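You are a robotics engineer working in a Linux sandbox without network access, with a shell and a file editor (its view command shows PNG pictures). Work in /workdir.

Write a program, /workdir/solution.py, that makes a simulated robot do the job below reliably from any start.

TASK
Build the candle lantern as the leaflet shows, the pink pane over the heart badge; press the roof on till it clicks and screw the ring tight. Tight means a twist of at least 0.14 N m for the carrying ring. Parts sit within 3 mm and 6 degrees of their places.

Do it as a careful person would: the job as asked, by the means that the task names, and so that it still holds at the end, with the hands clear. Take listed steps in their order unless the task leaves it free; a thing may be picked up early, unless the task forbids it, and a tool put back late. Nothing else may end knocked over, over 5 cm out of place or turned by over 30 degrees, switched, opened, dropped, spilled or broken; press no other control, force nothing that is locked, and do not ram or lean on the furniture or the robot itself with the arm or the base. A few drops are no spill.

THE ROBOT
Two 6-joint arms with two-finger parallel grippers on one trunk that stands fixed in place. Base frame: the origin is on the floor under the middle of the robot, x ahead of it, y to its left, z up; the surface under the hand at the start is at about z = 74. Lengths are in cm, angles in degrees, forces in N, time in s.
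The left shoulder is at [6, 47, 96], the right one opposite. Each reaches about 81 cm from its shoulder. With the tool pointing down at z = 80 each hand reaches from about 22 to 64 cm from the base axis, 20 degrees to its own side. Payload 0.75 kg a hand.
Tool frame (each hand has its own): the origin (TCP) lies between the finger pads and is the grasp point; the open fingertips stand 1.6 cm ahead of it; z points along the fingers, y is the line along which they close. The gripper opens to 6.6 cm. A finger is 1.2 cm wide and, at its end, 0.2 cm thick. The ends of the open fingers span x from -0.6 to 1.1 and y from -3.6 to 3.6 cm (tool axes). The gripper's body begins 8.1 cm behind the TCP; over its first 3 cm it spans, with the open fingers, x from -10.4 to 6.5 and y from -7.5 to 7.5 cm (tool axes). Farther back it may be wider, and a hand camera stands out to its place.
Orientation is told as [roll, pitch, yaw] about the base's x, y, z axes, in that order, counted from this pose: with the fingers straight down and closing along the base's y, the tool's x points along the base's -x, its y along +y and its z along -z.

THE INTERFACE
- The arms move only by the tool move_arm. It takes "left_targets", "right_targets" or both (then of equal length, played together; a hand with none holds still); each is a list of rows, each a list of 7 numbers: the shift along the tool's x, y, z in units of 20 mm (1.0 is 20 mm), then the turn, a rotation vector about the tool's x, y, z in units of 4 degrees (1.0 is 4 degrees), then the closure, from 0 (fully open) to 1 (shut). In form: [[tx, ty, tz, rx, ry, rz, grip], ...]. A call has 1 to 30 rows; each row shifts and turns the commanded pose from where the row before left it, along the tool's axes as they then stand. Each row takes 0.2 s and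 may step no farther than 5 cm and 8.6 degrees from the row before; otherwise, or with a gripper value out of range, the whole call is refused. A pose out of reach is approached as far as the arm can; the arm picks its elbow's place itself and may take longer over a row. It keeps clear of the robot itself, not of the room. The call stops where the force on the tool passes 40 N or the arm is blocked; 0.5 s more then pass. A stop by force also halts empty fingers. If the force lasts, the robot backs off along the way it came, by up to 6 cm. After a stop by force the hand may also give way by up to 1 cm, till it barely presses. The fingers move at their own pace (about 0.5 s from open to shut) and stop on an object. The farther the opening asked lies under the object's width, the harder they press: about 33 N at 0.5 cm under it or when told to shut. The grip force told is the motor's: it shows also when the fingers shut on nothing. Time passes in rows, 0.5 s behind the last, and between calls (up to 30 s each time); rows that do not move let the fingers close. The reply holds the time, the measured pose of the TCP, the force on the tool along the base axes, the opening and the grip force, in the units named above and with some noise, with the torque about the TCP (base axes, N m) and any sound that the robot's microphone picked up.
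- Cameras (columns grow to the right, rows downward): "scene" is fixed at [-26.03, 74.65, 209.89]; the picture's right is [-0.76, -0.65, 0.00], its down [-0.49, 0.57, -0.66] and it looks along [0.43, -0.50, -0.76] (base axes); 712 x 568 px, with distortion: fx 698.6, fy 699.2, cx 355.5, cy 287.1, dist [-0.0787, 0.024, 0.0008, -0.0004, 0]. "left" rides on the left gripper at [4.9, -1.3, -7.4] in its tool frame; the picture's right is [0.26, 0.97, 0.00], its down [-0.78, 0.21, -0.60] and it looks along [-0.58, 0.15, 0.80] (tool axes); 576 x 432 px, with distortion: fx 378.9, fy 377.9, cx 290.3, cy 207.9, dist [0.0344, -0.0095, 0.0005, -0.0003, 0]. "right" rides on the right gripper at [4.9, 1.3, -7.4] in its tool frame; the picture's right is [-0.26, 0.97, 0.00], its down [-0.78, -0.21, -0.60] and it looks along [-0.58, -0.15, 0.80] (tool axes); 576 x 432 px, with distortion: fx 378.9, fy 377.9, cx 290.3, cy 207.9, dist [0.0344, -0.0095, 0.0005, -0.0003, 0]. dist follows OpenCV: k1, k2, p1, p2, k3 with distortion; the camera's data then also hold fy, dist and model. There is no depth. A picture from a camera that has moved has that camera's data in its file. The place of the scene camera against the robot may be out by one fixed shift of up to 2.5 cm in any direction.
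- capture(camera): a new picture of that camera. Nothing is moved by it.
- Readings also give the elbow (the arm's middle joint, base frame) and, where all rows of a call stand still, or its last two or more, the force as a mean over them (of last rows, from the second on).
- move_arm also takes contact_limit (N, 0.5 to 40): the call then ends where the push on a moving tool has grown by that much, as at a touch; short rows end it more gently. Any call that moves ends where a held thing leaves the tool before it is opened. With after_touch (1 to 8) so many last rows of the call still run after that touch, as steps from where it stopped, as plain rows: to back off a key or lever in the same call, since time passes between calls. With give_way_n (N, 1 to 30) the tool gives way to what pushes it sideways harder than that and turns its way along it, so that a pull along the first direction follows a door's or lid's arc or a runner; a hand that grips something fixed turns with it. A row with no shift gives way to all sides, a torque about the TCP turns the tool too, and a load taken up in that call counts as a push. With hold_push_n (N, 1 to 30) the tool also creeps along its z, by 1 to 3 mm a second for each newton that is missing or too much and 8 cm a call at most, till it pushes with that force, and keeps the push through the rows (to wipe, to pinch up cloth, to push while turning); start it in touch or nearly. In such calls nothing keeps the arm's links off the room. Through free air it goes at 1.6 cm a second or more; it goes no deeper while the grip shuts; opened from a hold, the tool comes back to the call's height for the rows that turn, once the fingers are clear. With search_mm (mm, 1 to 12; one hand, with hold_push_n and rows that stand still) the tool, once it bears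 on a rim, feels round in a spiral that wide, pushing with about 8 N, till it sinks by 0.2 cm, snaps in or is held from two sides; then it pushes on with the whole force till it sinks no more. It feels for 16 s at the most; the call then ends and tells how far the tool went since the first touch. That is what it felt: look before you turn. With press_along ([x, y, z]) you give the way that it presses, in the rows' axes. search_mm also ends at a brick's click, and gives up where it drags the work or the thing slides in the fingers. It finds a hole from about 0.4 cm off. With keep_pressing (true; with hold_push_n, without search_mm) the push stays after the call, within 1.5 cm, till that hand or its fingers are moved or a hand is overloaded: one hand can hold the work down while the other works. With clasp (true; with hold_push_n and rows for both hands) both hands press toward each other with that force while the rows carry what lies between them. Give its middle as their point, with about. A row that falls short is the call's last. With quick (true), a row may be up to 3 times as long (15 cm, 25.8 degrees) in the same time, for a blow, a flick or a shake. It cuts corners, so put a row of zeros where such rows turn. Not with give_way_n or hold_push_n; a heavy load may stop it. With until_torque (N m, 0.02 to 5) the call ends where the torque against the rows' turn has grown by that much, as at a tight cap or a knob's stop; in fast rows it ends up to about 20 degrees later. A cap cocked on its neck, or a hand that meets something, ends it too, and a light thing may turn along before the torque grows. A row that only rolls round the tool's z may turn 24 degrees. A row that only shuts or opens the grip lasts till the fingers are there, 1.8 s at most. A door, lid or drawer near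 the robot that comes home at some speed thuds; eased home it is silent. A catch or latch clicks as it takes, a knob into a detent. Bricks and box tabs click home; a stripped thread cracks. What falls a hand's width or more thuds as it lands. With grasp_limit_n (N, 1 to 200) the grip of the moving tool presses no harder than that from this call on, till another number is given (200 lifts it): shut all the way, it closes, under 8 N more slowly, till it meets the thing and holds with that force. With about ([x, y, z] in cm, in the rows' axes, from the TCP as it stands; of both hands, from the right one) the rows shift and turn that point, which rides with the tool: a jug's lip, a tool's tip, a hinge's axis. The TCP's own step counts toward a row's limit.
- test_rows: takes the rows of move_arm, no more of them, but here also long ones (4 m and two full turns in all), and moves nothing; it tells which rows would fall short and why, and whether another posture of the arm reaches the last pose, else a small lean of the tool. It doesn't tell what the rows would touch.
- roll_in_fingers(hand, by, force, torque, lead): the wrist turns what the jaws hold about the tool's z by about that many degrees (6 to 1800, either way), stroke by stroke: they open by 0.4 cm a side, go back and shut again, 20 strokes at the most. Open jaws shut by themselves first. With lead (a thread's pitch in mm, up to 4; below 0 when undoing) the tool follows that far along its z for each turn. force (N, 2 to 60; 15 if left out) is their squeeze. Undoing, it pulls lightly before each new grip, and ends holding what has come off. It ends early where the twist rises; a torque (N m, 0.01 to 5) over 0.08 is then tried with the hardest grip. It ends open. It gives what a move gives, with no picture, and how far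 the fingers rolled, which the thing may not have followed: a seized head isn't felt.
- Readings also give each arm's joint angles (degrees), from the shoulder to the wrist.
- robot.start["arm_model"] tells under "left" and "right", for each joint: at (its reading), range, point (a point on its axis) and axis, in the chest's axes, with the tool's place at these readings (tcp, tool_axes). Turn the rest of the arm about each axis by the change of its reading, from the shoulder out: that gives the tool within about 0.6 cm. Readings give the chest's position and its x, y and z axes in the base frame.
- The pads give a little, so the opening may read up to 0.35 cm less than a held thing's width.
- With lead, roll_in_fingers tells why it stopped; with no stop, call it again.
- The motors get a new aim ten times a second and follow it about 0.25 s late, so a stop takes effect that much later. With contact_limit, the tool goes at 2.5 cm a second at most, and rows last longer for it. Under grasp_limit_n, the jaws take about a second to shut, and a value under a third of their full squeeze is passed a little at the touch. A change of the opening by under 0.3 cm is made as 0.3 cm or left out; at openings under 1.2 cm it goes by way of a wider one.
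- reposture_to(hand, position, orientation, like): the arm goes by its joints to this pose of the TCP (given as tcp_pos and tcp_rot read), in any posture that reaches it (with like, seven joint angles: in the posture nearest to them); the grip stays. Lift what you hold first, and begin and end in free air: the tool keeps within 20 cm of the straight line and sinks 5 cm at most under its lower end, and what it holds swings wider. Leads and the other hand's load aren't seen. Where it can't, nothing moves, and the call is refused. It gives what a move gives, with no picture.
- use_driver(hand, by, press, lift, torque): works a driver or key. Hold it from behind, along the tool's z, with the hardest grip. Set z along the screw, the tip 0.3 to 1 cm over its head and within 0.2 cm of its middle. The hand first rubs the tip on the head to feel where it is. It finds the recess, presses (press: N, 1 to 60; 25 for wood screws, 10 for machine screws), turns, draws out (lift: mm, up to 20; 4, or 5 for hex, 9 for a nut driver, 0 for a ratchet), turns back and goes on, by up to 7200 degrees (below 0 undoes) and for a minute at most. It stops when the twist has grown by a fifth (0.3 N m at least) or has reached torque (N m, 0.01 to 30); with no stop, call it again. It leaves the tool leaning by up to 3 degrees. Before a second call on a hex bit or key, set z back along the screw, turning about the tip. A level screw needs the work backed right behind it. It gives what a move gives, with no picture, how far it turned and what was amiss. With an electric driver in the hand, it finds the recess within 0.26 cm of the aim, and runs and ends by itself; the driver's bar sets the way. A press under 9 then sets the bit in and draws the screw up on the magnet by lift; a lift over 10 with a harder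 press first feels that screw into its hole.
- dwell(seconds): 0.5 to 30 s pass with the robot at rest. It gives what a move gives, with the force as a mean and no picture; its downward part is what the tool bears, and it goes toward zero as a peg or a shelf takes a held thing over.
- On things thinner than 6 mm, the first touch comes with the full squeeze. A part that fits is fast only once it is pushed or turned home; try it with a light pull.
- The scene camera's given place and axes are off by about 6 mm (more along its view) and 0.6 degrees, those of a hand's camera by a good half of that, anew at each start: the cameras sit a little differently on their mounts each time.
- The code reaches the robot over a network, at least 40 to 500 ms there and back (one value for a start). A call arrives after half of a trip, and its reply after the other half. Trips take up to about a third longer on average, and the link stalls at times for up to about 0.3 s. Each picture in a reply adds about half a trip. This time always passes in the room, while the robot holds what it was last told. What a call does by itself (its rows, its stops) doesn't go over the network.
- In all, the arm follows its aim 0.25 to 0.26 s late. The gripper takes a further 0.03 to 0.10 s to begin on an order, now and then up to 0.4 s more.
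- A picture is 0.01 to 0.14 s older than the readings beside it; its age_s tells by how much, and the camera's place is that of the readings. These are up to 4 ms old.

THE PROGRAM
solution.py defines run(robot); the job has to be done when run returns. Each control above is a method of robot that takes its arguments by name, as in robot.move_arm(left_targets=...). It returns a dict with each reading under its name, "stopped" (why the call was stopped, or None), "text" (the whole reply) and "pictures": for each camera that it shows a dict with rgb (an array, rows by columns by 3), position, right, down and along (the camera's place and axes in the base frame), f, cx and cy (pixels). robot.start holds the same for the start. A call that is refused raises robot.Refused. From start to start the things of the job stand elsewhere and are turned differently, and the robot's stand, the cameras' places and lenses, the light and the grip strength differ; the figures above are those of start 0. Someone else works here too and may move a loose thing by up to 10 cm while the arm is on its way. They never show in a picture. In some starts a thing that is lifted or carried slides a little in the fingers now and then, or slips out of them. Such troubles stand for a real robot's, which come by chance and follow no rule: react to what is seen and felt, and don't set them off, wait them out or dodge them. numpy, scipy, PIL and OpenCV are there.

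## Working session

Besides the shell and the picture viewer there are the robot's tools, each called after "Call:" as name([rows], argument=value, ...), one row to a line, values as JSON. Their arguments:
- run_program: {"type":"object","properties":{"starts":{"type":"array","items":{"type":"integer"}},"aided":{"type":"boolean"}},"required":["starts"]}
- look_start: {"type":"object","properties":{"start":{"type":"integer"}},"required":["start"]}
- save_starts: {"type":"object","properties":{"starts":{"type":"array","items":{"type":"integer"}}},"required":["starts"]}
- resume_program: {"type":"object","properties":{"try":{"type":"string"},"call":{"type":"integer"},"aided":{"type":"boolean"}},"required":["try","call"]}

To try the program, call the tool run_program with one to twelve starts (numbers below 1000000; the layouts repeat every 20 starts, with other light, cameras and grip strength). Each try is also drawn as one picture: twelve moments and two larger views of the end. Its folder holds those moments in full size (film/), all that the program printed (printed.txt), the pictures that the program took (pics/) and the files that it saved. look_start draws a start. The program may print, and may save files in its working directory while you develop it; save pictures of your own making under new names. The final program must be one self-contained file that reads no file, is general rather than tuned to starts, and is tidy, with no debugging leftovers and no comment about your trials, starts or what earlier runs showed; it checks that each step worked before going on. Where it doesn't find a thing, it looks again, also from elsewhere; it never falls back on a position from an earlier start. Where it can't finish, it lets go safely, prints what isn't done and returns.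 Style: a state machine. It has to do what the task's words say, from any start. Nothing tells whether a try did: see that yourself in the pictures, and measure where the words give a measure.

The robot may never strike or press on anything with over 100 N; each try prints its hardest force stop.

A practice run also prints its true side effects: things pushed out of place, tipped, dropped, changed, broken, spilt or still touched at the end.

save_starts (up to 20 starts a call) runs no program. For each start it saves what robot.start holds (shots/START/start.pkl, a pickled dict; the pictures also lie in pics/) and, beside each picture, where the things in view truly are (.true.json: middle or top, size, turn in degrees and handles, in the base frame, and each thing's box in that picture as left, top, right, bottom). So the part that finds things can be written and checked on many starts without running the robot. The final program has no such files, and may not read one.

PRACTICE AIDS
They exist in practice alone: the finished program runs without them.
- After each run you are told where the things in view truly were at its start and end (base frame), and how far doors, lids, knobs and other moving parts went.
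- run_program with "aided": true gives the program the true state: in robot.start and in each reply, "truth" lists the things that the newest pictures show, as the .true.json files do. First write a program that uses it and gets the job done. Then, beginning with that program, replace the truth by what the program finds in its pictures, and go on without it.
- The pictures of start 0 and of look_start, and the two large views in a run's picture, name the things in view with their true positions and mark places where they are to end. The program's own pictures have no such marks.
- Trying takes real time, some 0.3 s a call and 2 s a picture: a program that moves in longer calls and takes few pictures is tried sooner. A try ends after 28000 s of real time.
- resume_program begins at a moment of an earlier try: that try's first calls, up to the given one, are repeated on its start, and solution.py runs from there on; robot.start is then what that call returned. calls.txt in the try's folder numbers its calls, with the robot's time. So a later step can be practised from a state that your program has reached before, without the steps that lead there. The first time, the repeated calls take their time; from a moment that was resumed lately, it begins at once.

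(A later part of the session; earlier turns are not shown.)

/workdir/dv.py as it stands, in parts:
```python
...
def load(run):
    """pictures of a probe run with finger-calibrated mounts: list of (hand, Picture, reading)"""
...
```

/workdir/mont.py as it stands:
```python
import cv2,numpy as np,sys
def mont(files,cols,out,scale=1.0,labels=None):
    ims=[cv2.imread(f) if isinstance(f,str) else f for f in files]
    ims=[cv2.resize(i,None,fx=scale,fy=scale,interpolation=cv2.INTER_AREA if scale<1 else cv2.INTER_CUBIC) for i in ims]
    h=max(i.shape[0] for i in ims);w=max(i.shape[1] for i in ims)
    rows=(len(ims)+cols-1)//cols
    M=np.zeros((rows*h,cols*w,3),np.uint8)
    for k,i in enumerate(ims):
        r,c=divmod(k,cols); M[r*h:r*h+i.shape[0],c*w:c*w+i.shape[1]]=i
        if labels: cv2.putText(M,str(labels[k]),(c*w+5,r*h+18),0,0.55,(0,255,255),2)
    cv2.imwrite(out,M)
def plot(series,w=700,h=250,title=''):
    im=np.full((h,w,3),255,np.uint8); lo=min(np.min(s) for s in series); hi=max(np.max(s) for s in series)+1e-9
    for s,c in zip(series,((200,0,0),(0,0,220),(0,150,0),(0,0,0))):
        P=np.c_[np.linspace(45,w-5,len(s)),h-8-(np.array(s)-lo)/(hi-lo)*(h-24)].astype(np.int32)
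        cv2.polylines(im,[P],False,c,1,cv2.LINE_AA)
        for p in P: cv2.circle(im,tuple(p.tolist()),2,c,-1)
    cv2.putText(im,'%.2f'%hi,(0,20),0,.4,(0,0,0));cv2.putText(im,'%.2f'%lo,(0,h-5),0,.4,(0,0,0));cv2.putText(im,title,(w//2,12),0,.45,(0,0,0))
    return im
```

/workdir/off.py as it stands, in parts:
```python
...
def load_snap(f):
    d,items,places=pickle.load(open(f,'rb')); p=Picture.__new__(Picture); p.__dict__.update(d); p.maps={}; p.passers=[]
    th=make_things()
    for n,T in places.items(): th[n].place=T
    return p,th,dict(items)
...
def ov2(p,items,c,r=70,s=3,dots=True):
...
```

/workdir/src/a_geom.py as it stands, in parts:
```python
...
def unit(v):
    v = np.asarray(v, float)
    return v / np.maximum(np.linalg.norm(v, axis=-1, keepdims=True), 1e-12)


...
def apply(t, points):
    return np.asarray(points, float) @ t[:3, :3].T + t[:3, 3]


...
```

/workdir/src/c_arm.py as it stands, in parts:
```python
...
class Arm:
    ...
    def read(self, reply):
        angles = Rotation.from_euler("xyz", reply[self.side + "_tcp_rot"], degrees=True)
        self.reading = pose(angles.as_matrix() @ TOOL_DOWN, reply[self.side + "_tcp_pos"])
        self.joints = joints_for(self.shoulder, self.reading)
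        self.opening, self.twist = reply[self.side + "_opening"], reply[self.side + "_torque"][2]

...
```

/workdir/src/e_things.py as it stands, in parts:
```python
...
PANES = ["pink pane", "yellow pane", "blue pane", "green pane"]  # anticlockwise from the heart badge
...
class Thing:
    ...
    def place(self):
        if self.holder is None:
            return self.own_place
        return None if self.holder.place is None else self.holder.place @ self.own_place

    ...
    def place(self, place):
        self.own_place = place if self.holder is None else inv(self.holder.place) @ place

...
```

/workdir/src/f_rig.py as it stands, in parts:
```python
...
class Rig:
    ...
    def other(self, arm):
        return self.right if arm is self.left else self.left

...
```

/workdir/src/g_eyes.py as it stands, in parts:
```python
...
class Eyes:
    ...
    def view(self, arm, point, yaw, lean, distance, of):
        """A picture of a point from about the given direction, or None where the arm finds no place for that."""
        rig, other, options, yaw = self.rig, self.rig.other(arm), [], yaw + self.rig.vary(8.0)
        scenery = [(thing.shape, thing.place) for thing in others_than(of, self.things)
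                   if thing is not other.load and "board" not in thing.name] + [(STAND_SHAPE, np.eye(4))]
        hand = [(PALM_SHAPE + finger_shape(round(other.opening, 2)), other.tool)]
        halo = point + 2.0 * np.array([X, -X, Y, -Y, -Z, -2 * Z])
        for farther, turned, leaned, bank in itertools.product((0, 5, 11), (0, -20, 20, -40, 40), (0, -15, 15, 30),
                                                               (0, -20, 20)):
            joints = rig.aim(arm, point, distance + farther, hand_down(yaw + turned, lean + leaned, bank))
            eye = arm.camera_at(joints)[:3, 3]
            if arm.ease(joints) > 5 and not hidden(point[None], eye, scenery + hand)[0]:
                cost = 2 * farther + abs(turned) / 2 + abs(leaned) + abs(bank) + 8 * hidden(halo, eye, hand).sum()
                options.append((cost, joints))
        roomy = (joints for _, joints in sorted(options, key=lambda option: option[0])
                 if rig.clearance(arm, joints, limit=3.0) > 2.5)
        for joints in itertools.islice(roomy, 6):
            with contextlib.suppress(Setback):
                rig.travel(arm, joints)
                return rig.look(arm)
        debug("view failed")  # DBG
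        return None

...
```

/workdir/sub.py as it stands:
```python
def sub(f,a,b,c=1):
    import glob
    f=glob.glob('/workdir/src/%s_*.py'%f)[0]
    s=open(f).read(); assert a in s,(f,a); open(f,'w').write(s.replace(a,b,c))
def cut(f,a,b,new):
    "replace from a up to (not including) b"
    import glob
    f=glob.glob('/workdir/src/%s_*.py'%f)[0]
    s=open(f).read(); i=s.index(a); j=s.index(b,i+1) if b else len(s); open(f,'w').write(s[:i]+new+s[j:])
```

```bash
cd /workdir; grep -v " sink " runs/026_start68/dbg.txt | awk '$1>=225 && $1<=335' | cut -c1-175
```

```text
228 496s hover [0.4 0.0 2.8]
229 498s sunk [-1.6 -2.0 1.7] False
231 501s lifted 0.80
237 515s gauge right 207 0.94 [-0.2 -0.3 -0.9 0.0 -0.3 0.1] (167 0.89 [2.6 5.0 0.4 2.8 -1.0 -1.0])
237 515s gauge right 147 0.83 [-0.2 0.8 -0.2 0.0 0.1 0.1] (80 0.74 [-1.8 2.3 1.7 -1.0 -1.0 4.0])
237 515s gauged [-0.2 4.5 1.5 2.8 -0.4 0.6] [0.6 0.5 0.5 0.4 0.5 0.4]
239 518s hover [-0.5 -0.3 1.8]
240 520s sunk [-1.0 -2.5 1.1] False
246 528s hover [-0.1 1.2 3.3]
247 530s sunk [-1.9 -1.0 0.2] False
253 539s hover [-1.6 -0.9 2.8]
254 540s sunk [-2.4 -2.7 1.1] False
256 543s lifted 1.29
262 556s gauge right 201 0.96 [-0.3 0.1 -0.5 -0.0 -0.2 0.0] (142 0.95 [4.1 2.2 -0.6 1.1 -1.2 -1.3])
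262 556s gauge right 150 0.81 [-0.2 1.0 0.0 0.0 0.1 0.0] (94 0.88 [-0.9 1.3 0.6 -0.6 -0.9 4.0])
262 556s gauged [0.5 1.4 1.6 1.3 -0.6 0.7] [0.6 0.6 0.8 0.5 0.4 0.5]
263 558s hover [-0.4 0.1 1.4]
264 559s sunk [-1.4 -1.4 0.6] False
270 568s hover [1.3 0.0 3.1]
271 569s sunk [-3.3 -1.5 1.3] False
277 578s hover [-0.2 -0.1 2.4]
278 580s sunk [-2.0 -1.0 1.1] False
282 585s hover [-0.1 0.2 2.0]
283 587s sunk [-3.4 0.2 -1.2] False
284 588s SETBACK the yellow pane does not go into its place
284 588s == STATE recover
286 596s == STATE check_frame
288 600s sight right (242 0.77) 0.23 True
290 604s sight right (220 0.74) 2.03 True
292 610s sight right (277 0.79) 0.66 True
293 614s == STATE fit_pane
299 629s gauge right 194 0.95 [-0.4 0.4 -0.4 -0.0 -0.2 0.2] (135 0.96 [5.9 4.8 -0.5 3.1 -1.9 -2.1])
299 629s gauge right 143 0.90 [-0.1 0.2 0.3 -0.0 -0.0 0.2] (90 0.86 [1.4 1.4 1.4 -1.0 -0.9 2.3])
299 629s gauged [2.8 3.9 1.3 3.4 -1.5 0.3] [0.6 0.7 0.9 0.6 0.5 0.4]
304 636s hover [-0.4 0.5 2.5]
305 638s sunk [0.7 -3.6 0.8] False
311 646s hover [0.1 0.4 2.1]
312 648s sunk [-1.3 -4.3 0.4] False
318 656s hover [-0.3 -0.1 2.7]
319 658s sunk [-1.5 -1.1 0.3] False
321 661s lifted 1.10
327 674s gauge right 188 0.92 [-0.5 0.2 -0.6 -0.0 -0.2 0.2] (140 0.95 [4.1 1.5 -1.0 0.3 -0.7 -2.1])
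327 674s gauge right 138 0.83 [-0.4 1.5 -0.1 0.1 0.1 0.1] (59 0.53 [1.5 1.0 0.7 0.8 -1.0 0.0])
327 674s gauged [2.7 1.2 0.1 0.4 -0.8 -1.6] [0.7 0.6 0.8 0.5 0.4 0.6]
331 680s hover [0.1 -0.7 2.1]
333 684s sunk [-0.4 0.6 -8.2] True
333 684s INSERTED yellow pane 1 [0 0]
```

```bash
cd /workdir; grep -v " sink " runs/026_start68/dbg.txt | awk '$1>=185 && $1<=226' | cut -c1-175; ls runs/026_start68/s2[0-9][0-9]*gauge.jpg runs/026_start68/s32*gauge.jpg; sed -n 1,148p src/c_arm.py
```

```text
190 424s == STATE check_part
194 431s gauge right 223 0.94 [0.4 -0.2 0.0 -0.0 0.0 0.0] (38 0.93 [0.0 0.1 0.0 -0.1 -0.0 0.0])
194 431s gauge right 216 0.95 [-0.1 0.1 -0.4 0.0 -0.2 0.1] (33 0.97 [0.0 0.0 -0.0 -0.0 -0.1 0.1])
194 431s gauged [-0.0 -0.1 0.3 0.1 -0.1 0.1] [4.9 3.9 2.5 2.2 1.9 2.0]
194 431s sits pink pane right [-0.0 -0.0 0.0] 0.08
194 431s == STATE fetch_part
199 443s inspect yellow pane 2 (0.90 175 <33.76 17.98 75.20 y106.6 t0.0>)
199 443s chosen yellow pane 2.07 <33.76 17.98 84.00 y-73.4 t170.0> <33.06 0.13 84.40 y72.2 t170.0> 0.30
202 448s last look yellow pane (0.99 173 [0.1 0.1 -0.0 -0.0 0.0 -0.1])
205 453s closed 0.18 0.30
205 453s took [0.4 0.4 1.1 -0.1 -0.1 -0.4]
206 455s lifted -0.37
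206 455s == STATE fit_pane
214 476s gauge right 206 0.95 [-0.4 -0.1 -1.0 0.0 -0.3 0.2] (181 0.96 [0.1 1.5 0.1 0.3 0.0 -0.4])
214 476s gauge right 137 0.76 [-0.7 0.5 0.2 0.0 0.1 0.2] (88 0.81 [-2.4 1.4 0.6 -0.4 -0.6 3.6])
214 476s gauged [-1.5 1.2 0.7 0.3 0.2 0.9] [0.6 0.5 0.5 0.4 0.5 0.4]
215 477s hover [-0.5 0.2 2.1]
216 479s sunk [0.2 0.5 -0.4] False
222 488s hover [0.7 0.2 3.6]
223 489s sunk [-1.5 -0.3 -1.1] False
runs/026_start68/s214a_gauge.jpg
runs/026_start68/s214b_gauge.jpg
runs/026_start68/s237a_gauge.jpg
runs/026_start68/s237b_gauge.jpg
runs/026_start68/s262a_gauge.jpg
runs/026_start68/s262b_gauge.jpg
runs/026_start68/s299a_gauge.jpg
runs/026_start68/s299b_gauge.jpg
runs/026_start68/s327a_gauge.jpg
runs/026_start68/s327b_gauge.jpg


# ----------------------------------------------------------------------------------------------
# The arms. Joints: waist, shoulder, elbow, forearm roll, wrist bend, tool roll
# ----------------------------------------------------------------------------------------------
UPPER_ARM, FOREARM, HAND = np.array([5.955, 0.0, 30.0]), 30.0, 19.97
JOINT_AXES = (Z, Y, Y, Z, Y, Z)
JOINT_RANGE = np.array([(-170, 170), (-100, 66), (30, 170), (-120, 120), (12, 122), (-171, 171)], float)
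JOINT_PLAY = np.array([0.27, 0.66, 0.38, 0.22, 0.04, 0.27])
JOINT_STIFFNESS = np.array([43.0, 265.0, 227.0, 10.4, 37.0, 10.4])  # N m per radian
FULL_OPENING = 6.6


def links(shoulder, joints):
    """The poses after each joint, and last that of the tool."""
    out = [pose(None, shoulder)]
    for angle, axis, length in zip(joints, JOINT_AXES, (0 * Z, 0 * Z, UPPER_ARM, FOREARM * Z, 0 * Z, 0 * Z)):
        out.append(out[-1] @ pose(rot(axis * np.radians(angle)), length))
    return out[1:] + [out[-1] @ shift(z=HAND)]


def joints_for(shoulder, tool):
    """The joint angles for a tool pose, elbow up; a pose out of reach gives a straight elbow."""
    wrist = tool[:3, 3] - HAND * tool[:3, 2] - shoulder
    upper, lean = norm(UPPER_ARM), np.arctan2(UPPER_ARM[0], UPPER_ARM[2])
    bend = np.arccos(np.clip((wrist @ wrist - upper ** 2 - FOREARM ** 2) / (2 * upper * FOREARM), -1.0, 1.0))
    waist = np.arctan2(wrist[1], wrist[0])
    lift = (np.arctan2(np.hypot(wrist[0], wrist[1]), wrist[2]) - lean
            - np.arctan2(FOREARM * np.sin(bend), upper + FOREARM * np.cos(bend)))
    rest = (rot(Z * waist) @ rot(Y * (lift + bend + lean))).T @ tool[:3, :3]
    return np.degrees([waist, lift, bend + lean, np.arctan2(rest[1, 2], rest[0, 2]),
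                       np.arccos(np.clip(rest[2, 2], -1.0, 1.0)), np.arctan2(rest[2, 1], -rest[2, 0])])


def camera_pose(data):
    axes = np.column_stack([data["right"], data["down"], data["along"]])
    return pose(Rotation.from_matrix(axes).as_matrix(), data["position"])


class Arm:
    """One arm: what it reads, by how much that is wrong, and what it was last told."""

    def __init__(self, side, start):
        self.side = side
        self.shoulder = np.add(start["chest position"], start["arm_model"][side]["point"][1])
        self.error = np.zeros(12)  # joint offsets, shift of the shoulder, turn of the camera about the TCP
        self.read(start)
        self.command, self.grip = self.reading, 0.0
        self.bias, self.doubt = np.zeros(6), np.full(6, 4.0)  # of the command against the joints
        self.nominal_mount = self.mount = inv(self.reading) @ camera_pose(start["pictures"][side])
        self.greys = []
        self.load, self.grasp, self.origin = None, None, None  # the thing in the fingers, how and where it was taken
        self.hold = np.eye(4)  # its pose in the tool's axes

    def read(self, reply):
        angles = Rotation.from_euler("xyz", reply[self.side + "_tcp_rot"], degrees=True)
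        self.reading = pose(angles.as_matrix() @ TOOL_DOWN, reply[self.side + "_tcp_pos"])
        self.joints = joints_for(self.shoulder, self.reading)
        self.opening, self.twist = reply[self.side + "_opening"], reply[self.side + "_torque"][2]

    def true_links(self, joints, error=None):
        error = self.error if error is None else error
        return links(self.shoulder + error[6:9], joints + error[:6])

    def tool_at(self, joints):
        return self.true_links(joints)[-1]

    def camera_at(self, joints, error=None):
        error = self.error if error is None else error
        return self.true_links(joints, error)[-1] @ pose(rot(np.radians(error[9:]))) @ self.mount

    @property
    def tool(self):
        return self.tool_at(self.joints)

    def solve(self, tool):
        return joints_for(self.shoulder + self.error[6:9], tool) - self.error[:6]

    @staticmethod
    def ease(joints):
        """How many degrees are left to the nearest end of a joint's useful range."""
        return float(np.min(np.minimum(joints - JOINT_RANGE[:, 0], JOINT_RANGE[:, 1] - joints)))

    def line(self, start, goal, step=2.0):
        """The joint path that takes the tool straight from one pose to another."""
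        distance, angle = gap(start, goal)
        count = int(np.ceil(max(distance / step, angle / 6.0, 1e-9)))
        return [self.solve(blend(start, goal, (k + 1) / count)) for k in range(count)]

    def sweep(self, start, goal):
        """The path that takes the joints evenly from one posture to another."""
        distance, angle = gap(self.tool_at(start), self.tool_at(goal))
        count = int(np.ceil(max(distance / 3.0, angle / 7.0, np.abs(goal - start).max() / 7.5, 1e-9)))
        return [start + (goal - start) * (k + 1) / count for k in range(count)]

    def rows_to(self, joints):
        """The rows that take the command to a posture."""
        goal = links(self.shoulder, joints)[-1]
        distance, angle = gap(self.command, goal)
        count = int(np.ceil(max(distance / 4.8, angle / 8.4, 1e-9)))
        rows = []
        for left in range(count, 0, -1):
            following = blend(self.command, goal, 1.0 / left)
            step = inv(self.command) @ following
            rows.append([*(step[:3, 3] / 2.0).tolist(), *(np.degrees(rotvec(step)) / 4.0).tolist(), self.grip])
            self.command = following
        return rows

    def rows_along(self, path):
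        """Rows for a joint path: each joint is led by its friction's play, and left in the middle of it."""
        rows, before, sense = [], self.joints, np.zeros(6)
        for joints in path:
            sense = np.clip((joints - before) / 0.03, -1.0, 1.0)
            rows += self.rows_to(joints + self.bias + sense * JOINT_PLAY)
            before = joints
        rows += 2 * self.rows_to(path[-1] + self.bias + sense * JOINT_PLAY)
        return rows + self.rows_to(path[-1] + self.bias), sense

    def learn(self, start, goal, sense):
        """Takes a share of what each driven joint missed its goal by into the command's bias."""
        self.doubt += 0.05 + (np.abs(goal - start).max() / 15.0) ** 2
        share = self.doubt / (self.doubt + 1.0) * (np.abs(sense) > 0.99)
        self.bias += share * np.clip(goal - self.joints, -1.5, 1.5)
        self.doubt *= 1.0 - share

    def wind_up(self, joints, force):
        """How far the command has to lie beyond a posture for the tool to push straight down with a force."""
        chain = self.true_links(joints)
        torques = [np.cross(chain[-1][:3, 3] - link[:3, 3], -force * Z) @ link[:3, :3] @ axis / 100
                   for link, axis in zip(chain, JOINT_AXES)]
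        return np.degrees(torques / JOINT_STIFFNESS)

    def restart(self):
        """After a call that was cut short, the command stands where the tool stands."""
        self.command = links(self.shoulder, self.joints + self.bias)[-1]
        self.doubt = np.full(6, 4.0)

    def trim(self, goal, tip):
        """The posture for a small correction of a point on the tool; the wrist alone does it where it can."""
        here = self.tool @ shift(*tip)
        scale = np.concatenate([[0.04, 0.04, 0.15], np.radians([0.6, 0.6, 0.4])])
        wanted = offset(here, goal @ shift(*tip)) / scale
        slopes = np.column_stack([offset(here, self.tool_at(self.joints + step) @ shift(*tip)) / scale
                                  for step in np.eye(6)[3:]])
        turns = np.linalg.lstsq(slopes, wanted, rcond=None)[0]
        if np.abs(wanted - slopes @ turns).max() < 0.8:
            return self.joints + np.concatenate([np.zeros(3), turns])
        return self.solve(goal)
```

```bash
cd /workdir; cat > p3.py <<'E'
from off import *
run='026_start68'
ims=[]
for f in ('s214a','s214b','s237a','s237b'):
    p,th,its=load_snap(f'runs/{run}/{f}_gauge.pkl')
    items=[(th[n],T) for n,T in its.items()]
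    ims.append(ov2(p,items,apply(its['yellow pane'],0*Z),r=110,s=3))
cv2.imwrite('v/a.png',np.vstack([np.hstack(ims[:2]),np.hstack(ims[2:])]))
E
python p3.py && echo ok
```

```text
ok
```

View /workdir/v/a.png

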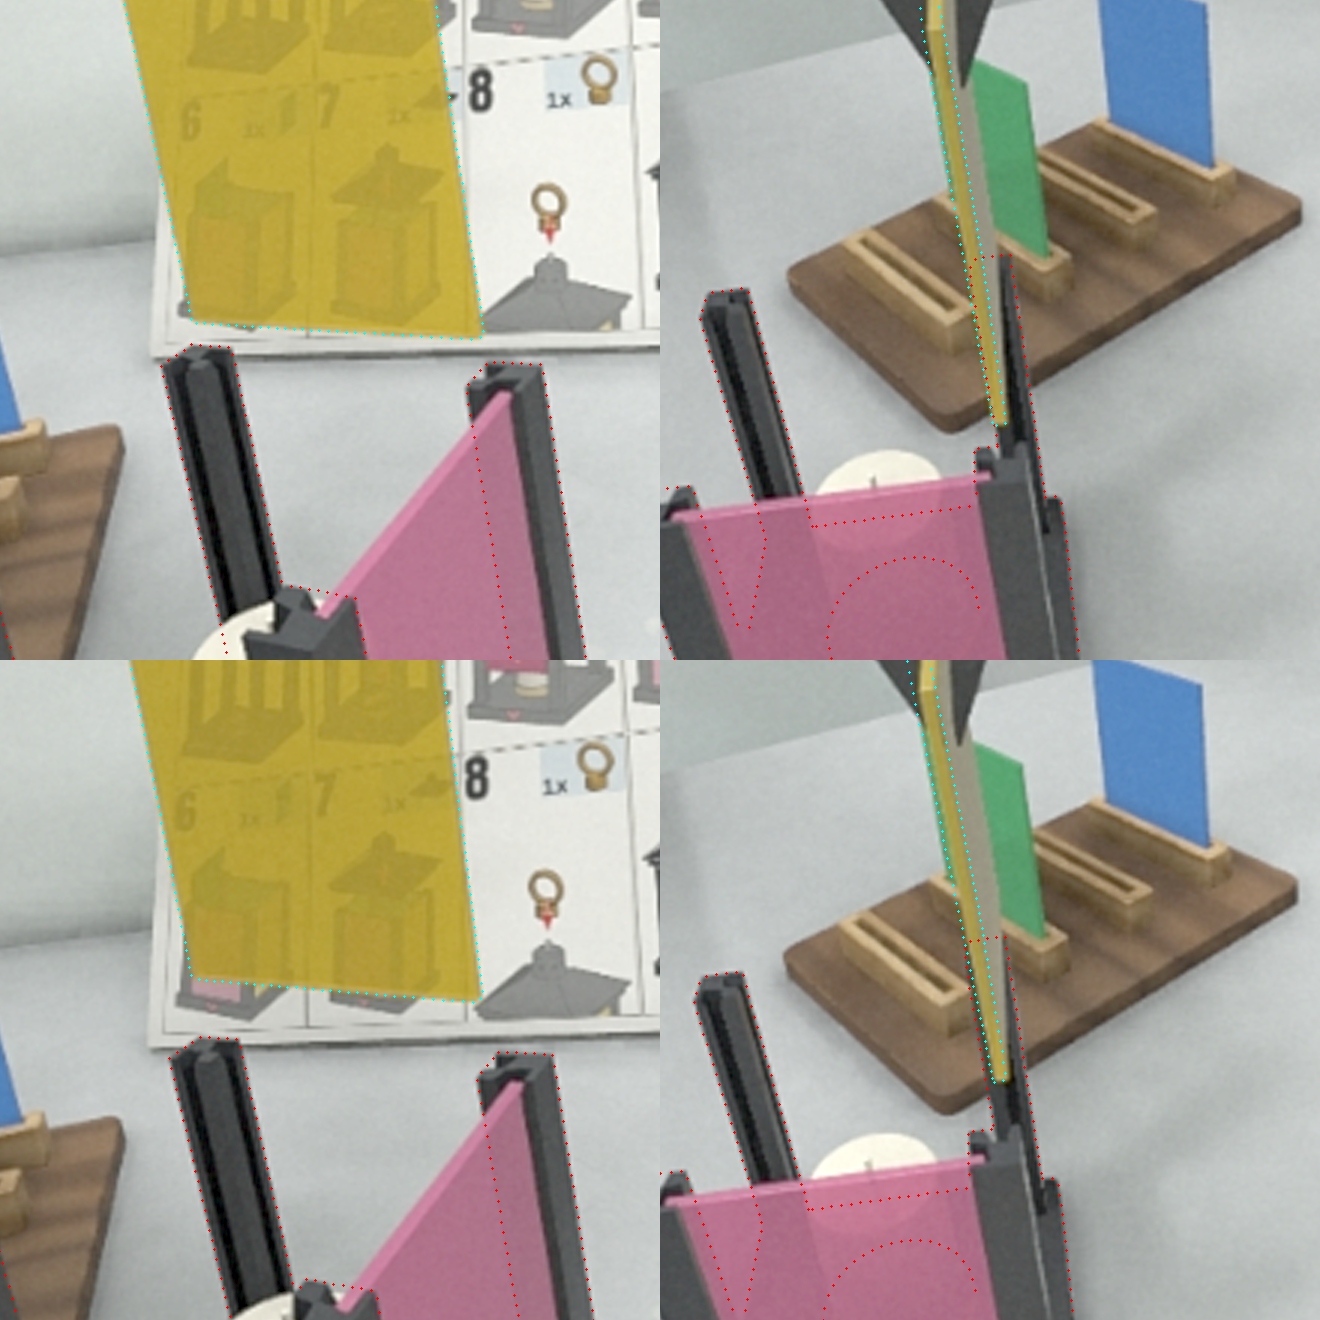

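```bash
cd /workdir; cat > p3.py <<'E'
from off import *
import glob,os
for run in sorted(glob.glob('runs/02[56]_*')):
    L=open(run+'/dbg.txt').read().splitlines()
    for i,l in enumerate(L):
        if 'STATE fit_pane' in l:
            seg=[]
            for m in L[i+1:]:
                if 'STATE' in m: break
                seg.append(m)
            g=[m for m in seg if ' gauged ' in m][0]; c=int(g.split()[0])
            out=[]
            for k in 'ab':
                f=f'{run}/s{c:03d}{k}_gauge.pkl'
                if not os.path.exists(f): continue
                d,items,places=pickle.load(open(f,'rb')); n,T=items[1]
                out.append('%3.0f'%np.degrees(np.arcsin(unit(d['camera'][:3,3]-apply(T,5*Z))@T[:3,1])))
            pokes=[m for m in seg if ' sunk ' in m]
            if len(pokes)>1: print(run[9:],n[:4],c,*out,re.search(r'\[.*?\]',g)[0],len(pokes),' '.join(re.search(r'\[.*?\]',m)[0] for m in seg if (' sunk ' in m or ' gauged ' in m) and m!=g)[:150])
            else: print('   ok',*out,re.search(r'\[.*?\]',g)[0])
E
python p3.py
```

```text
   ok -39  11 [-0.1 1.6 0.2 0.3 0.1 0.1]
start0 yell 218  32  58 [1.8 -0.4 0.6 0.1 -0.2 0.3] 3 [-3.2 2.8 -0.4] [0.1 0.2 -0.6] [0.6 -1.5 -9.6]
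start0 blue 268  55  -1 [-2.2 -1.1 -0.3 0.0 0.8 0.6] 2 [-1.0 -2.5 1.4] [-0.7 1.2 -10.6]
   ok  32  60 [1.5 -0.6 -0.0 0.1 -0.3 -0.2]
   ok  38   3 [1.7 -2.0 1.8 -0.3 -0.1 -0.1]
start13 yell 169  26  61 [1.7 0.9 0.9 0.2 -0.1 0.2] 3 [-0.9 -0.9 -1.3] [-1.0 1.4 -0.8] [-0.2 -0.6 -9.9]
start13 blue 214 -45   2 [-1.2 0.5 2.3 -0.3 0.6 -0.0] 2 [0.7 1.6 0.8] [-0.6 -0.6 -9.8]
   ok  48  58 [1.9 -0.2 2.5 0.1 -0.2 0.3]
   ok -27 -60 [-0.1 0.9 1.3 0.1 0.1 0.2]
start61 yell 160  31  -1 [-1.6 -3.5 3.2 -1.2 0.8 0.7] 8 [-0.3 -2.6 1.0] [0.0 -1.3 -0.2] [-2.4 0.5 -0.7] [0.5 3.5 0.6 2.6 -0.4 0.7] [-0.9 -0.6 0.1] [-0.0 1.0 -0.9] [-1.9 -1.5 -1.0] [2.5 4.3 -0.8 3.3 -1.6 -1.
start61 blue 252  30  59 [0.4 -0.5 4.4 -0.1 0.1 0.1] 2 [-0.9 0.5 -0.5] [-1.5 -0.7 -8.1]
   ok  61   4 [1.4 1.6 -0.7 0.1 0.2 -0.1]
   ok  40   6 [1.5 -1.5 0.6 -0.3 -0.2 -0.0]
   ok -24 -58 [0.6 -0.3 -4.9 0.1 0.8 0.3]
start62 blue 227 -46   1 [0.3 -0.6 0.6 0.5 -0.0 0.3] 4 [1.1 1.8 -0.4] [1.1 2.3 -0.1] [0.4 0.7 -0.8] [0.4 0.9 1.5 1.1 -0.1 0.5] [-0.4 -0.3 -8.8]
start62 gree 287  44  59 [0.1 -0.0 1.3 0.0 -0.2 0.2] 3 [-1.9 0.9 -0.9] [-0.7 1.3 -0.7] [0.0 -1.9 -10.3]
   ok  20  62 [0.7 0.5 0.8 0.2 -0.4 0.1]
   ok -60  -1 [2.3 -1.2 0.2 -0.1 -0.4 -0.8]
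   ok  36  58 [1.5 0.3 0.4 0.2 -0.2 0.1]
start63 gree 236  69  11 [0.7 -1.0 -0.6 -0.1 -0.1 -0.2] 2 [-0.3 -2.3 0.1] [-1.0 0.2 -8.9]
   ok  25  59 [2.0 -1.6 -6.9 -0.2 -1.3 0.2]
start64 yell 164  46  14 [-0.5 0.5 -2.2 0.4 -0.1 -0.2] 2 [0.5 -0.2 -1.0] [-0.7 0.0 -8.0]
   ok  48  57 [0.5 0.3 0.3 0.1 0.2 0.3]
   ok  54   1 [1.2 -0.7 -0.7 -0.3 -0.1 -1.7]
start66 pink 146  48  13 [1.3 -1.6 2.4 -0.4 0.3 0.1] 3 [0.1 -1.5 -0.7] [-1.5 -0.1 -1.3] [-2.1 -0.1 -8.4]
   ok  18  61 [2.5 0.5 4.7 0.3 0.3 0.3]
   ok -53  -6 [1.3 -0.1 2.0 -0.3 0.1 -0.1]
start66 gree 273  37  59 [0.8 -0.5 2.1 -0.0 -0.0 0.5] 4 [-2.7 1.6 -0.1] [-0.1 1.9 0.2] [-1.9 2.0 0.3] [-1.2 0.2 0.6 0.0 0.6 0.1] [-0.1 -0.4 -7.0]
   ok  30  58 [-1.0 1.3 -0.7 0.4 -0.4 0.0]
start68 yell 214  54  -1 [-1.5 1.2 0.7 0.3 0.2 0.9] 10 [0.2 0.5 -0.4] [-1.5 -0.3 -1.1] [-1.6 -2.0 1.7] [-0.2 4.5 1.5 2.8 -0.4 0.6] [-1.0 -2.5 1.1] [-1.9 -1.0 0.2] [-2.4 -2.7 1.1] [0.5 1.4 1.6 1.3 -0.6 0.7]
start68 yell 299  42  -1 [2.8 3.9 1.3 3.4 -1.5 0.3] 4 [0.7 -3.6 0.8] [-1.3 -4.3 0.4] [-1.5 -1.1 0.3] [2.7 1.2 0.1 0.4 -0.8 -1.6] [-0.4 0.6 -8.2]
   ok  32  61 [0.9 -0.6 2.2 0.0 -0.6 0.2]
start68 gree 402 -55  11 [-0.0 -0.6 -0.2 0.0 -0.3 0.2] 2 [-0.7 0.7 -0.7] [-0.2 -0.0 -8.5]
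   ok  45  -7 [0.8 -0.0 -0.2 0.2 -0.2 -0.1]
   ok -52 -58 [1.9 -0.3 0.3 0.3 -0.3 0.1]
   ok -34  14 [-0.0 0.3 -7.1 1.0 -0.7 0.1]
start74 gree 320  36  73 [4.3 -2.9 -0.4 -1.2 -2.7 0.2] 4 [-1.0 1.0 -0.3] [-1.2 1.2 -0.1] [-1.6 0.0 -0.1] [-1.4 0.5 0.6 0.5 0.5 0.0] [0.6 -1.3 -8.6]
   ok -41 -61 [-0.1 1.3 -5.0 0.7 0.6 0.3]
   ok -28  23 [1.4 0.9 -3.9 1.2 -0.9 0.1]
start75 blue 253 -57 -52 [0.8 1.2 -0.6 0.0 -0.1 -0.1] 2 [2.1 -1.1 -0.2] [0.1 0.8 -10.4]
   ok  38 -15 [0.6 1.1 0.3 -0.0 -0.2 -0.0]
start76 pink 214 -24 -62 [2.0 -0.8 0.5 -0.0 -0.3 0.2] 3 [3.0 -0.1 -1.3] [1.1 0.8 -1.1] [0.5 1.2 -7.8]
   ok  48  -1 [1.7 -0.2 -0.6 0.2 -0.1 0.1]
   ok  41  80 [0.1 -0.8 1.6 -0.0 -0.2 0.3]
   ok  64   7 [1.3 -1.0 0.2 0.2 0.1 -0.1]
   ok  22 -13 [0.1 -0.1 0.1 0.0 -0.0 0.2]
start77 yell 159  39  49 [0.6 -0.6 0.9 0.3 -0.1 0.1] 2 [-0.5 -0.2 -0.6] [-0.7 -0.8 -8.0]
start77 blue 201  49  -5 [0.8 -0.8 0.4 0.3 -0.1 -0.1] 7 [-0.3 -3.5 -0.3] [-1.7 -2.2 -0.7] [-1.1 -2.8 -0.4] [-1.2 0.6 1.0 0.6 0.2 1.3] [-1.8 -2.0 1.0] [-0.9 -1.3 0.5] [-1.2 -1.7 1.2] [-0.6 2.1 0.2 1.3 -0.3 0
   ok  33  58 [0.2 -0.2 0.9 0.3 0.0 0.5]
   ok  24  60 [1.7 -1.6 2.5 0.2 0.6 -0.3]
start78 yell 262  57   6 [1.5 1.9 0.0 -0.1 0.0 -0.0] 7 [-2.0 -0.7 -0.7] [0.5 0.5 -5.4] [-1.8 0.2 -0.6] [-0.3 -0.3 2.0 -0.1 -0.0 -0.3] [-1.4 -0.4 0.9] [-0.3 -1.5 1.0] [-1.7 -0.4 1.1] [-0.4 -3.1 -2.1 -2.1 0.
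   ok  37  57 [5.0 0.5 1.1 -0.1 -3.4 0.2]
   ok -54  -7 [1.4 -0.5 0.6 -0.6 0.1 -0.0]
   ok  47  -6 [1.2 1.5 0.0 0.1 -0.0 -0.2]
   ok -51 -59 [0.8 2.1 -0.2 0.2 0.2 0.4]
   ok -36  13 [0.8 1.5 1.8 -0.7 0.4 0.1]
   ok  40  48 [0.6 1.3 1.5 0.2 0.2 0.4]
```

```bash
cd /workdir; cat > e1.py <<'E'
from sub import *
sub('g','''        halo = point + 2.0 * np.array([X, -X, Y, -Y, -Z, -2 * Z])
''','''        halo = point + 2.0 * np.array([X, -X, Y, -Y, -Z, -2 * Z])
        panes = [thing for thing in (of, other.load) if thing and thing.name in PANES]
''')
sub('g','''                options.append((cost, joints))
''','''                glare = any(abs(unit(eye - pane.middle) @ pane.place[:3, 1]) < 0.22 for pane in panes)
                options.append((cost + 40 * glare, joints))
''')
E
python e1.py; grep -v " sink " runs/026_start68/dbg.txt | awk '$1>=455 && $1<=625' | grep -v " gauge " | cut -c1-170
```

```text
458 941s == STATE check_part
460 944s sight left (250 0.70) 0.51 True
462 948s sight left (241 0.72) 0.86 True
463 952s == STATE fetch_part
467 960s inspect ring 2 (0.50 80 <20.27 -25.14 72.63 y-149.0 t14.1>)
467 960s chosen ring 62.73 <20.86 -24.44 77.18 y77.0 t126.8> <28.38 0.61 95.05 y-50.9 t112.9> 0.60
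473 982s last look ring None
473 982s SETBACK the ring is no longer where it was
473 982s == STATE recover
477 994s == STATE check_frame
479 998s sight left (246 0.68) 2.00 True
481 1002s sight left (250 0.81) 0.84 True
483 1008s sight left (164 0.54) 1.53 True
486 1016s sight right (275 0.79) 0.75 True
488 1020s sight right (230 0.73) 2.53 True
490 1026s sight right (168 0.53) 0.35 True
491 1031s == STATE fetch_part
496 1041s inspect ring 2 (0.56 124 <20.37 -27.01 75.00 y156.8 t87.8>)
496 1041s == STATE shift_ring
496 1041s chosen ring 16.54 <38.75 -25.30 76.64 y-90.0 t145.0> <28.48 1.20 94.02 y11.9 t113.0> 3.45
496 1041s chosen ring 16.29 <39.04 -24.51 77.04 y120.0 t156.0> <28.24 1.15 93.23 y-168.1 t102.0> 3.45
496 1041s chosen ring 11.51 <39.76 -24.58 76.78 y-30.0 t156.0> <28.37 1.18 93.86 y11.9 t102.0> 3.45
496 1041s chosen ring 19.38 <39.92 -24.00 76.78 y0.0 t156.0> <28.37 1.18 93.86 y11.9 t102.0> 3.45
496 1041s chosen ring 14.68 <39.62 -23.50 76.91 y30.0 t168.0> <29.85 0.65 93.67 y131.9 t90.0> 3.45
496 1041s chosen ring 14.14 <39.25 -23.13 76.91 y60.0 t168.0> <29.85 0.65 93.67 y131.9 t90.0> 3.45
496 1041s chosen ring 17.02 <38.75 -22.83 76.78 y90.0 t156.0> <28.37 1.18 93.86 y11.9 t102.0> 3.45
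496 1041s chosen ring 13.85 <38.36 -23.33 77.01 y-60.0 t145.0> <28.24 1.15 93.43 y-168.1 t113.0> 3.45
496 1041s chosen ring 14.01 <38.08 -23.61 77.01 y-30.0 t145.0> <28.24 1.15 93.43 y-168.1 t113.0> 3.45
496 1041s chosen ring 26.77 <37.75 -24.00 76.91 y-180.0 t168.0> <29.85 0.65 93.67 y131.9 t90.0> 3.45
496 1041s chosen ring 48.64 <19.99 -24.78 76.09 y169.8 t165.8> <39.13 -24.29 77.03 y148.5 t133.8> 4.45
499 1052s last look ring (0.89 175 [-0.4 1.8 -0.1 -0.9 -0.1 0.1])
506 1063s closed 4.21 4.45
506 1063s took [3.2 5.5 7.5 1.1 -0.4 0.2]
507 1066s lifted 3.07
512 1076s == STATE fetch_part
517 1087s inspect ring 2 (0.78 244 <37.01 -24.53 76.42 y130.4 t100.3>)
517 1087s chosen ring 20.59 <39.71 -22.76 76.78 y6.3 t168.8> <28.26 1.32 93.66 y12.9 t90.0> 3.45
520 1094s last look ring (0.91 209 [-0.6 0.1 0.1 -0.0 -0.1 0.1])
525 1102s closed 3.35 3.45
525 1102s took [1.5 0.3 1.4 0.2 -0.2 -0.2]
526 1104s lifted 1.39
526 1104s == STATE fit_ring
533 1119s gauged [0.2 -1.1 0.4 0.1 2.1 -0.5] [0.5 1.2 0.8 0.6 0.6 1.1]
537 1125s hover [-0.1 0.3 1.5]
538 1127s sunk [-0.0 0.3 -1.4] False
540 1130s hover [0.0 0.3 1.7]
541 1132s sunk [-0.0 0.1 -1.8] False
544 1136s hover [0.0 -0.0 3.1]
545 1138s sunk [-1.4 0.2 -1.1] False
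547 1140s lifted 1.77
552 1146s gauged [0.1 -0.7 0.6 -1.3 0.2 0.3] [0.5 1.1 0.8 0.6 0.6 1.1]
553 1148s hover [-0.3 0.2 3.2]
555 1151s sunk [-0.4 0.4 -2.2] False
558 1155s hover [-0.1 0.2 2.9]
559 1157s sunk [-0.5 0.4 -1.6] False
561 1160s hover [-0.3 -0.1 0.8]
563 1163s sunk [-0.5 0.6 -2.2] False
565 1166s lifted 0.96
570 1171s gauged [-0.4 -0.8 0.7 -3.3 1.2 -0.6] [0.5 1.2 0.8 0.6 0.6 1.3]
572 1174s hover [0.1 -0.1 3.5]
573 1176s sunk [-0.1 0.2 -1.6] False
575 1179s hover [0.4 -0.1 2.8]
576 1181s sunk [-0.2 -0.2 -0.8] False
578 1184s hover [-0.1 0.0 2.4]
580 1187s sunk [0.2 -0.0 -2.1] False
583 1191s hover [0.5 -0.2 3.6]
584 1193s sunk [-0.7 0.2 -0.3] False
585 1194s SETBACK the ring does not go into its place
585 1194s == STATE recover
586 1196s lifted 0.69
588 1205s == STATE check_frame
590 1209s sight left (264 0.76) 0.41 True
592 1212s sight left (267 0.81) 1.11 True
594 1218s sight left None 1.11 False
595 1223s == STATE fit_ring
601 1238s gauged [1.5 -1.6 0.5 0.5 -0.0 -0.8] [0.5 0.5 0.5 0.6 0.5 0.9]
603 1242s hover [0.2 -0.3 0.9]
605 1244s sunk [-0.1 -0.0 -2.9] True
605 1244s INSERTED ring 0 [0 0]
611 1256s gauged [0.1 -0.1 -0.4 -0.6 -0.2 -0.3] [0.5 0.5 0.5 0.7 0.5 1.0]
611 1256s on the stud [0.2 -0.2 3.7]
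615 1266s == STATE check_part
619 1273s gauged [0.0 0.2 0.2 -0.0 -0.0 -0.1] [1.0 0.7 1.1 1.0 1.1 1.3]
619 1273s sits ring left [0.0 0.0 0.0] 0.02
619 1273s == STATE screw_ring
623 1285s last look ring (0.71 106 [-1.1 1.5 -0.1 -0.3 -0.2 -0.2])
```

```bash
cd /workdir; awk '$1>=526 && $1<=605' runs/026_start68/dbg.txt | grep " gauge " | cut -c1-170; cat > p3.py <<'E'
from off import *
run='026_start68'
ims=[]
for f in ('s533a','s533b','s533c','s601a','s601b','s601c'):
    p,th,its=load_snap(f'runs/{run}/{f}_gauge.pkl')
    items=[(th[n],T) for n,T in its.items()]
    ims.append(ov2(p,items,apply(its['ring'],0*Z),r=75,s=3))
cv2.imwrite('v/a.png',np.vstack([np.hstack(ims[:3]),np.hstack(ims[3:])]))
E
python p3.py && echo ok
```

```text
533 1119s gauge left 188 0.74 [0.6 1.3 0.3 -0.4 0.2 0.2] (48 0.77 [0.1 -1.3 1.1 -0.5 1.7 -0.6])
533 1119s gauge left 126 0.68 [0.2 0.0 -0.1 -0.2 0.1 0.2] (68 0.72 [0.4 -0.1 0.5 1.5 2.5 -0.6])
533 1119s gauge right 0 0.00 [0 0 0 0 0 0] (176 0.59 [-0.7 0.6 -1.1 -0.2 1.8 -0.3])
552 1146s gauge left 145 0.80 [0.2 1.2 0.5 -0.4 0.3 0.2] (49 0.84 [0.1 -0.7 0.8 -0.5 -0.0 0.2])
552 1146s gauge left 125 0.65 [0.2 -0.1 0.1 -0.3 0.3 0.2] (73 0.78 [0.3 0.0 0.7 0.5 0.1 0.6])
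552 1146s gauge right 0 0.00 [0 0 0 0 0 0] (187 0.63 [-0.9 0.9 -0.7 -1.4 0.1 0.2])
570 1171s gauge left 150 0.83 [0.2 0.9 0.3 -0.3 0.2 0.1] (46 0.79 [0.1 -1.1 -0.1 -0.2 1.3 0.0])
570 1171s gauge left 167 0.84 [0.3 0.6 0.5 -0.3 0.4 0.2] (61 0.75 [-0.4 -0.6 0.7 -1.4 1.0 -1.3])
570 1171s gauge right 0 0.00 [0 0 0 0 0 0] (187 0.63 [-1.2 0.6 -0.8 -3.4 1.3 -0.7])
601 1238s gauge left 179 0.84 [-0.8 0.9 0.1 -0.3 -0.4 0.2] (140 0.89 [0.7 -1.6 1.5 0.6 -0.2 -1.2])
601 1238s gauge left 154 0.87 [0.0 0.7 0.2 -0.2 0.2 0.2] (114 0.79 [1.2 -0.6 0.5 0.9 -0.1 -0.1])
601 1238s gauge right 0 0.00 [0 0 0 0 0 0] (210 0.70 [2.6 -1.2 -1.3 0.2 -0.1 -1.1])
ok
```

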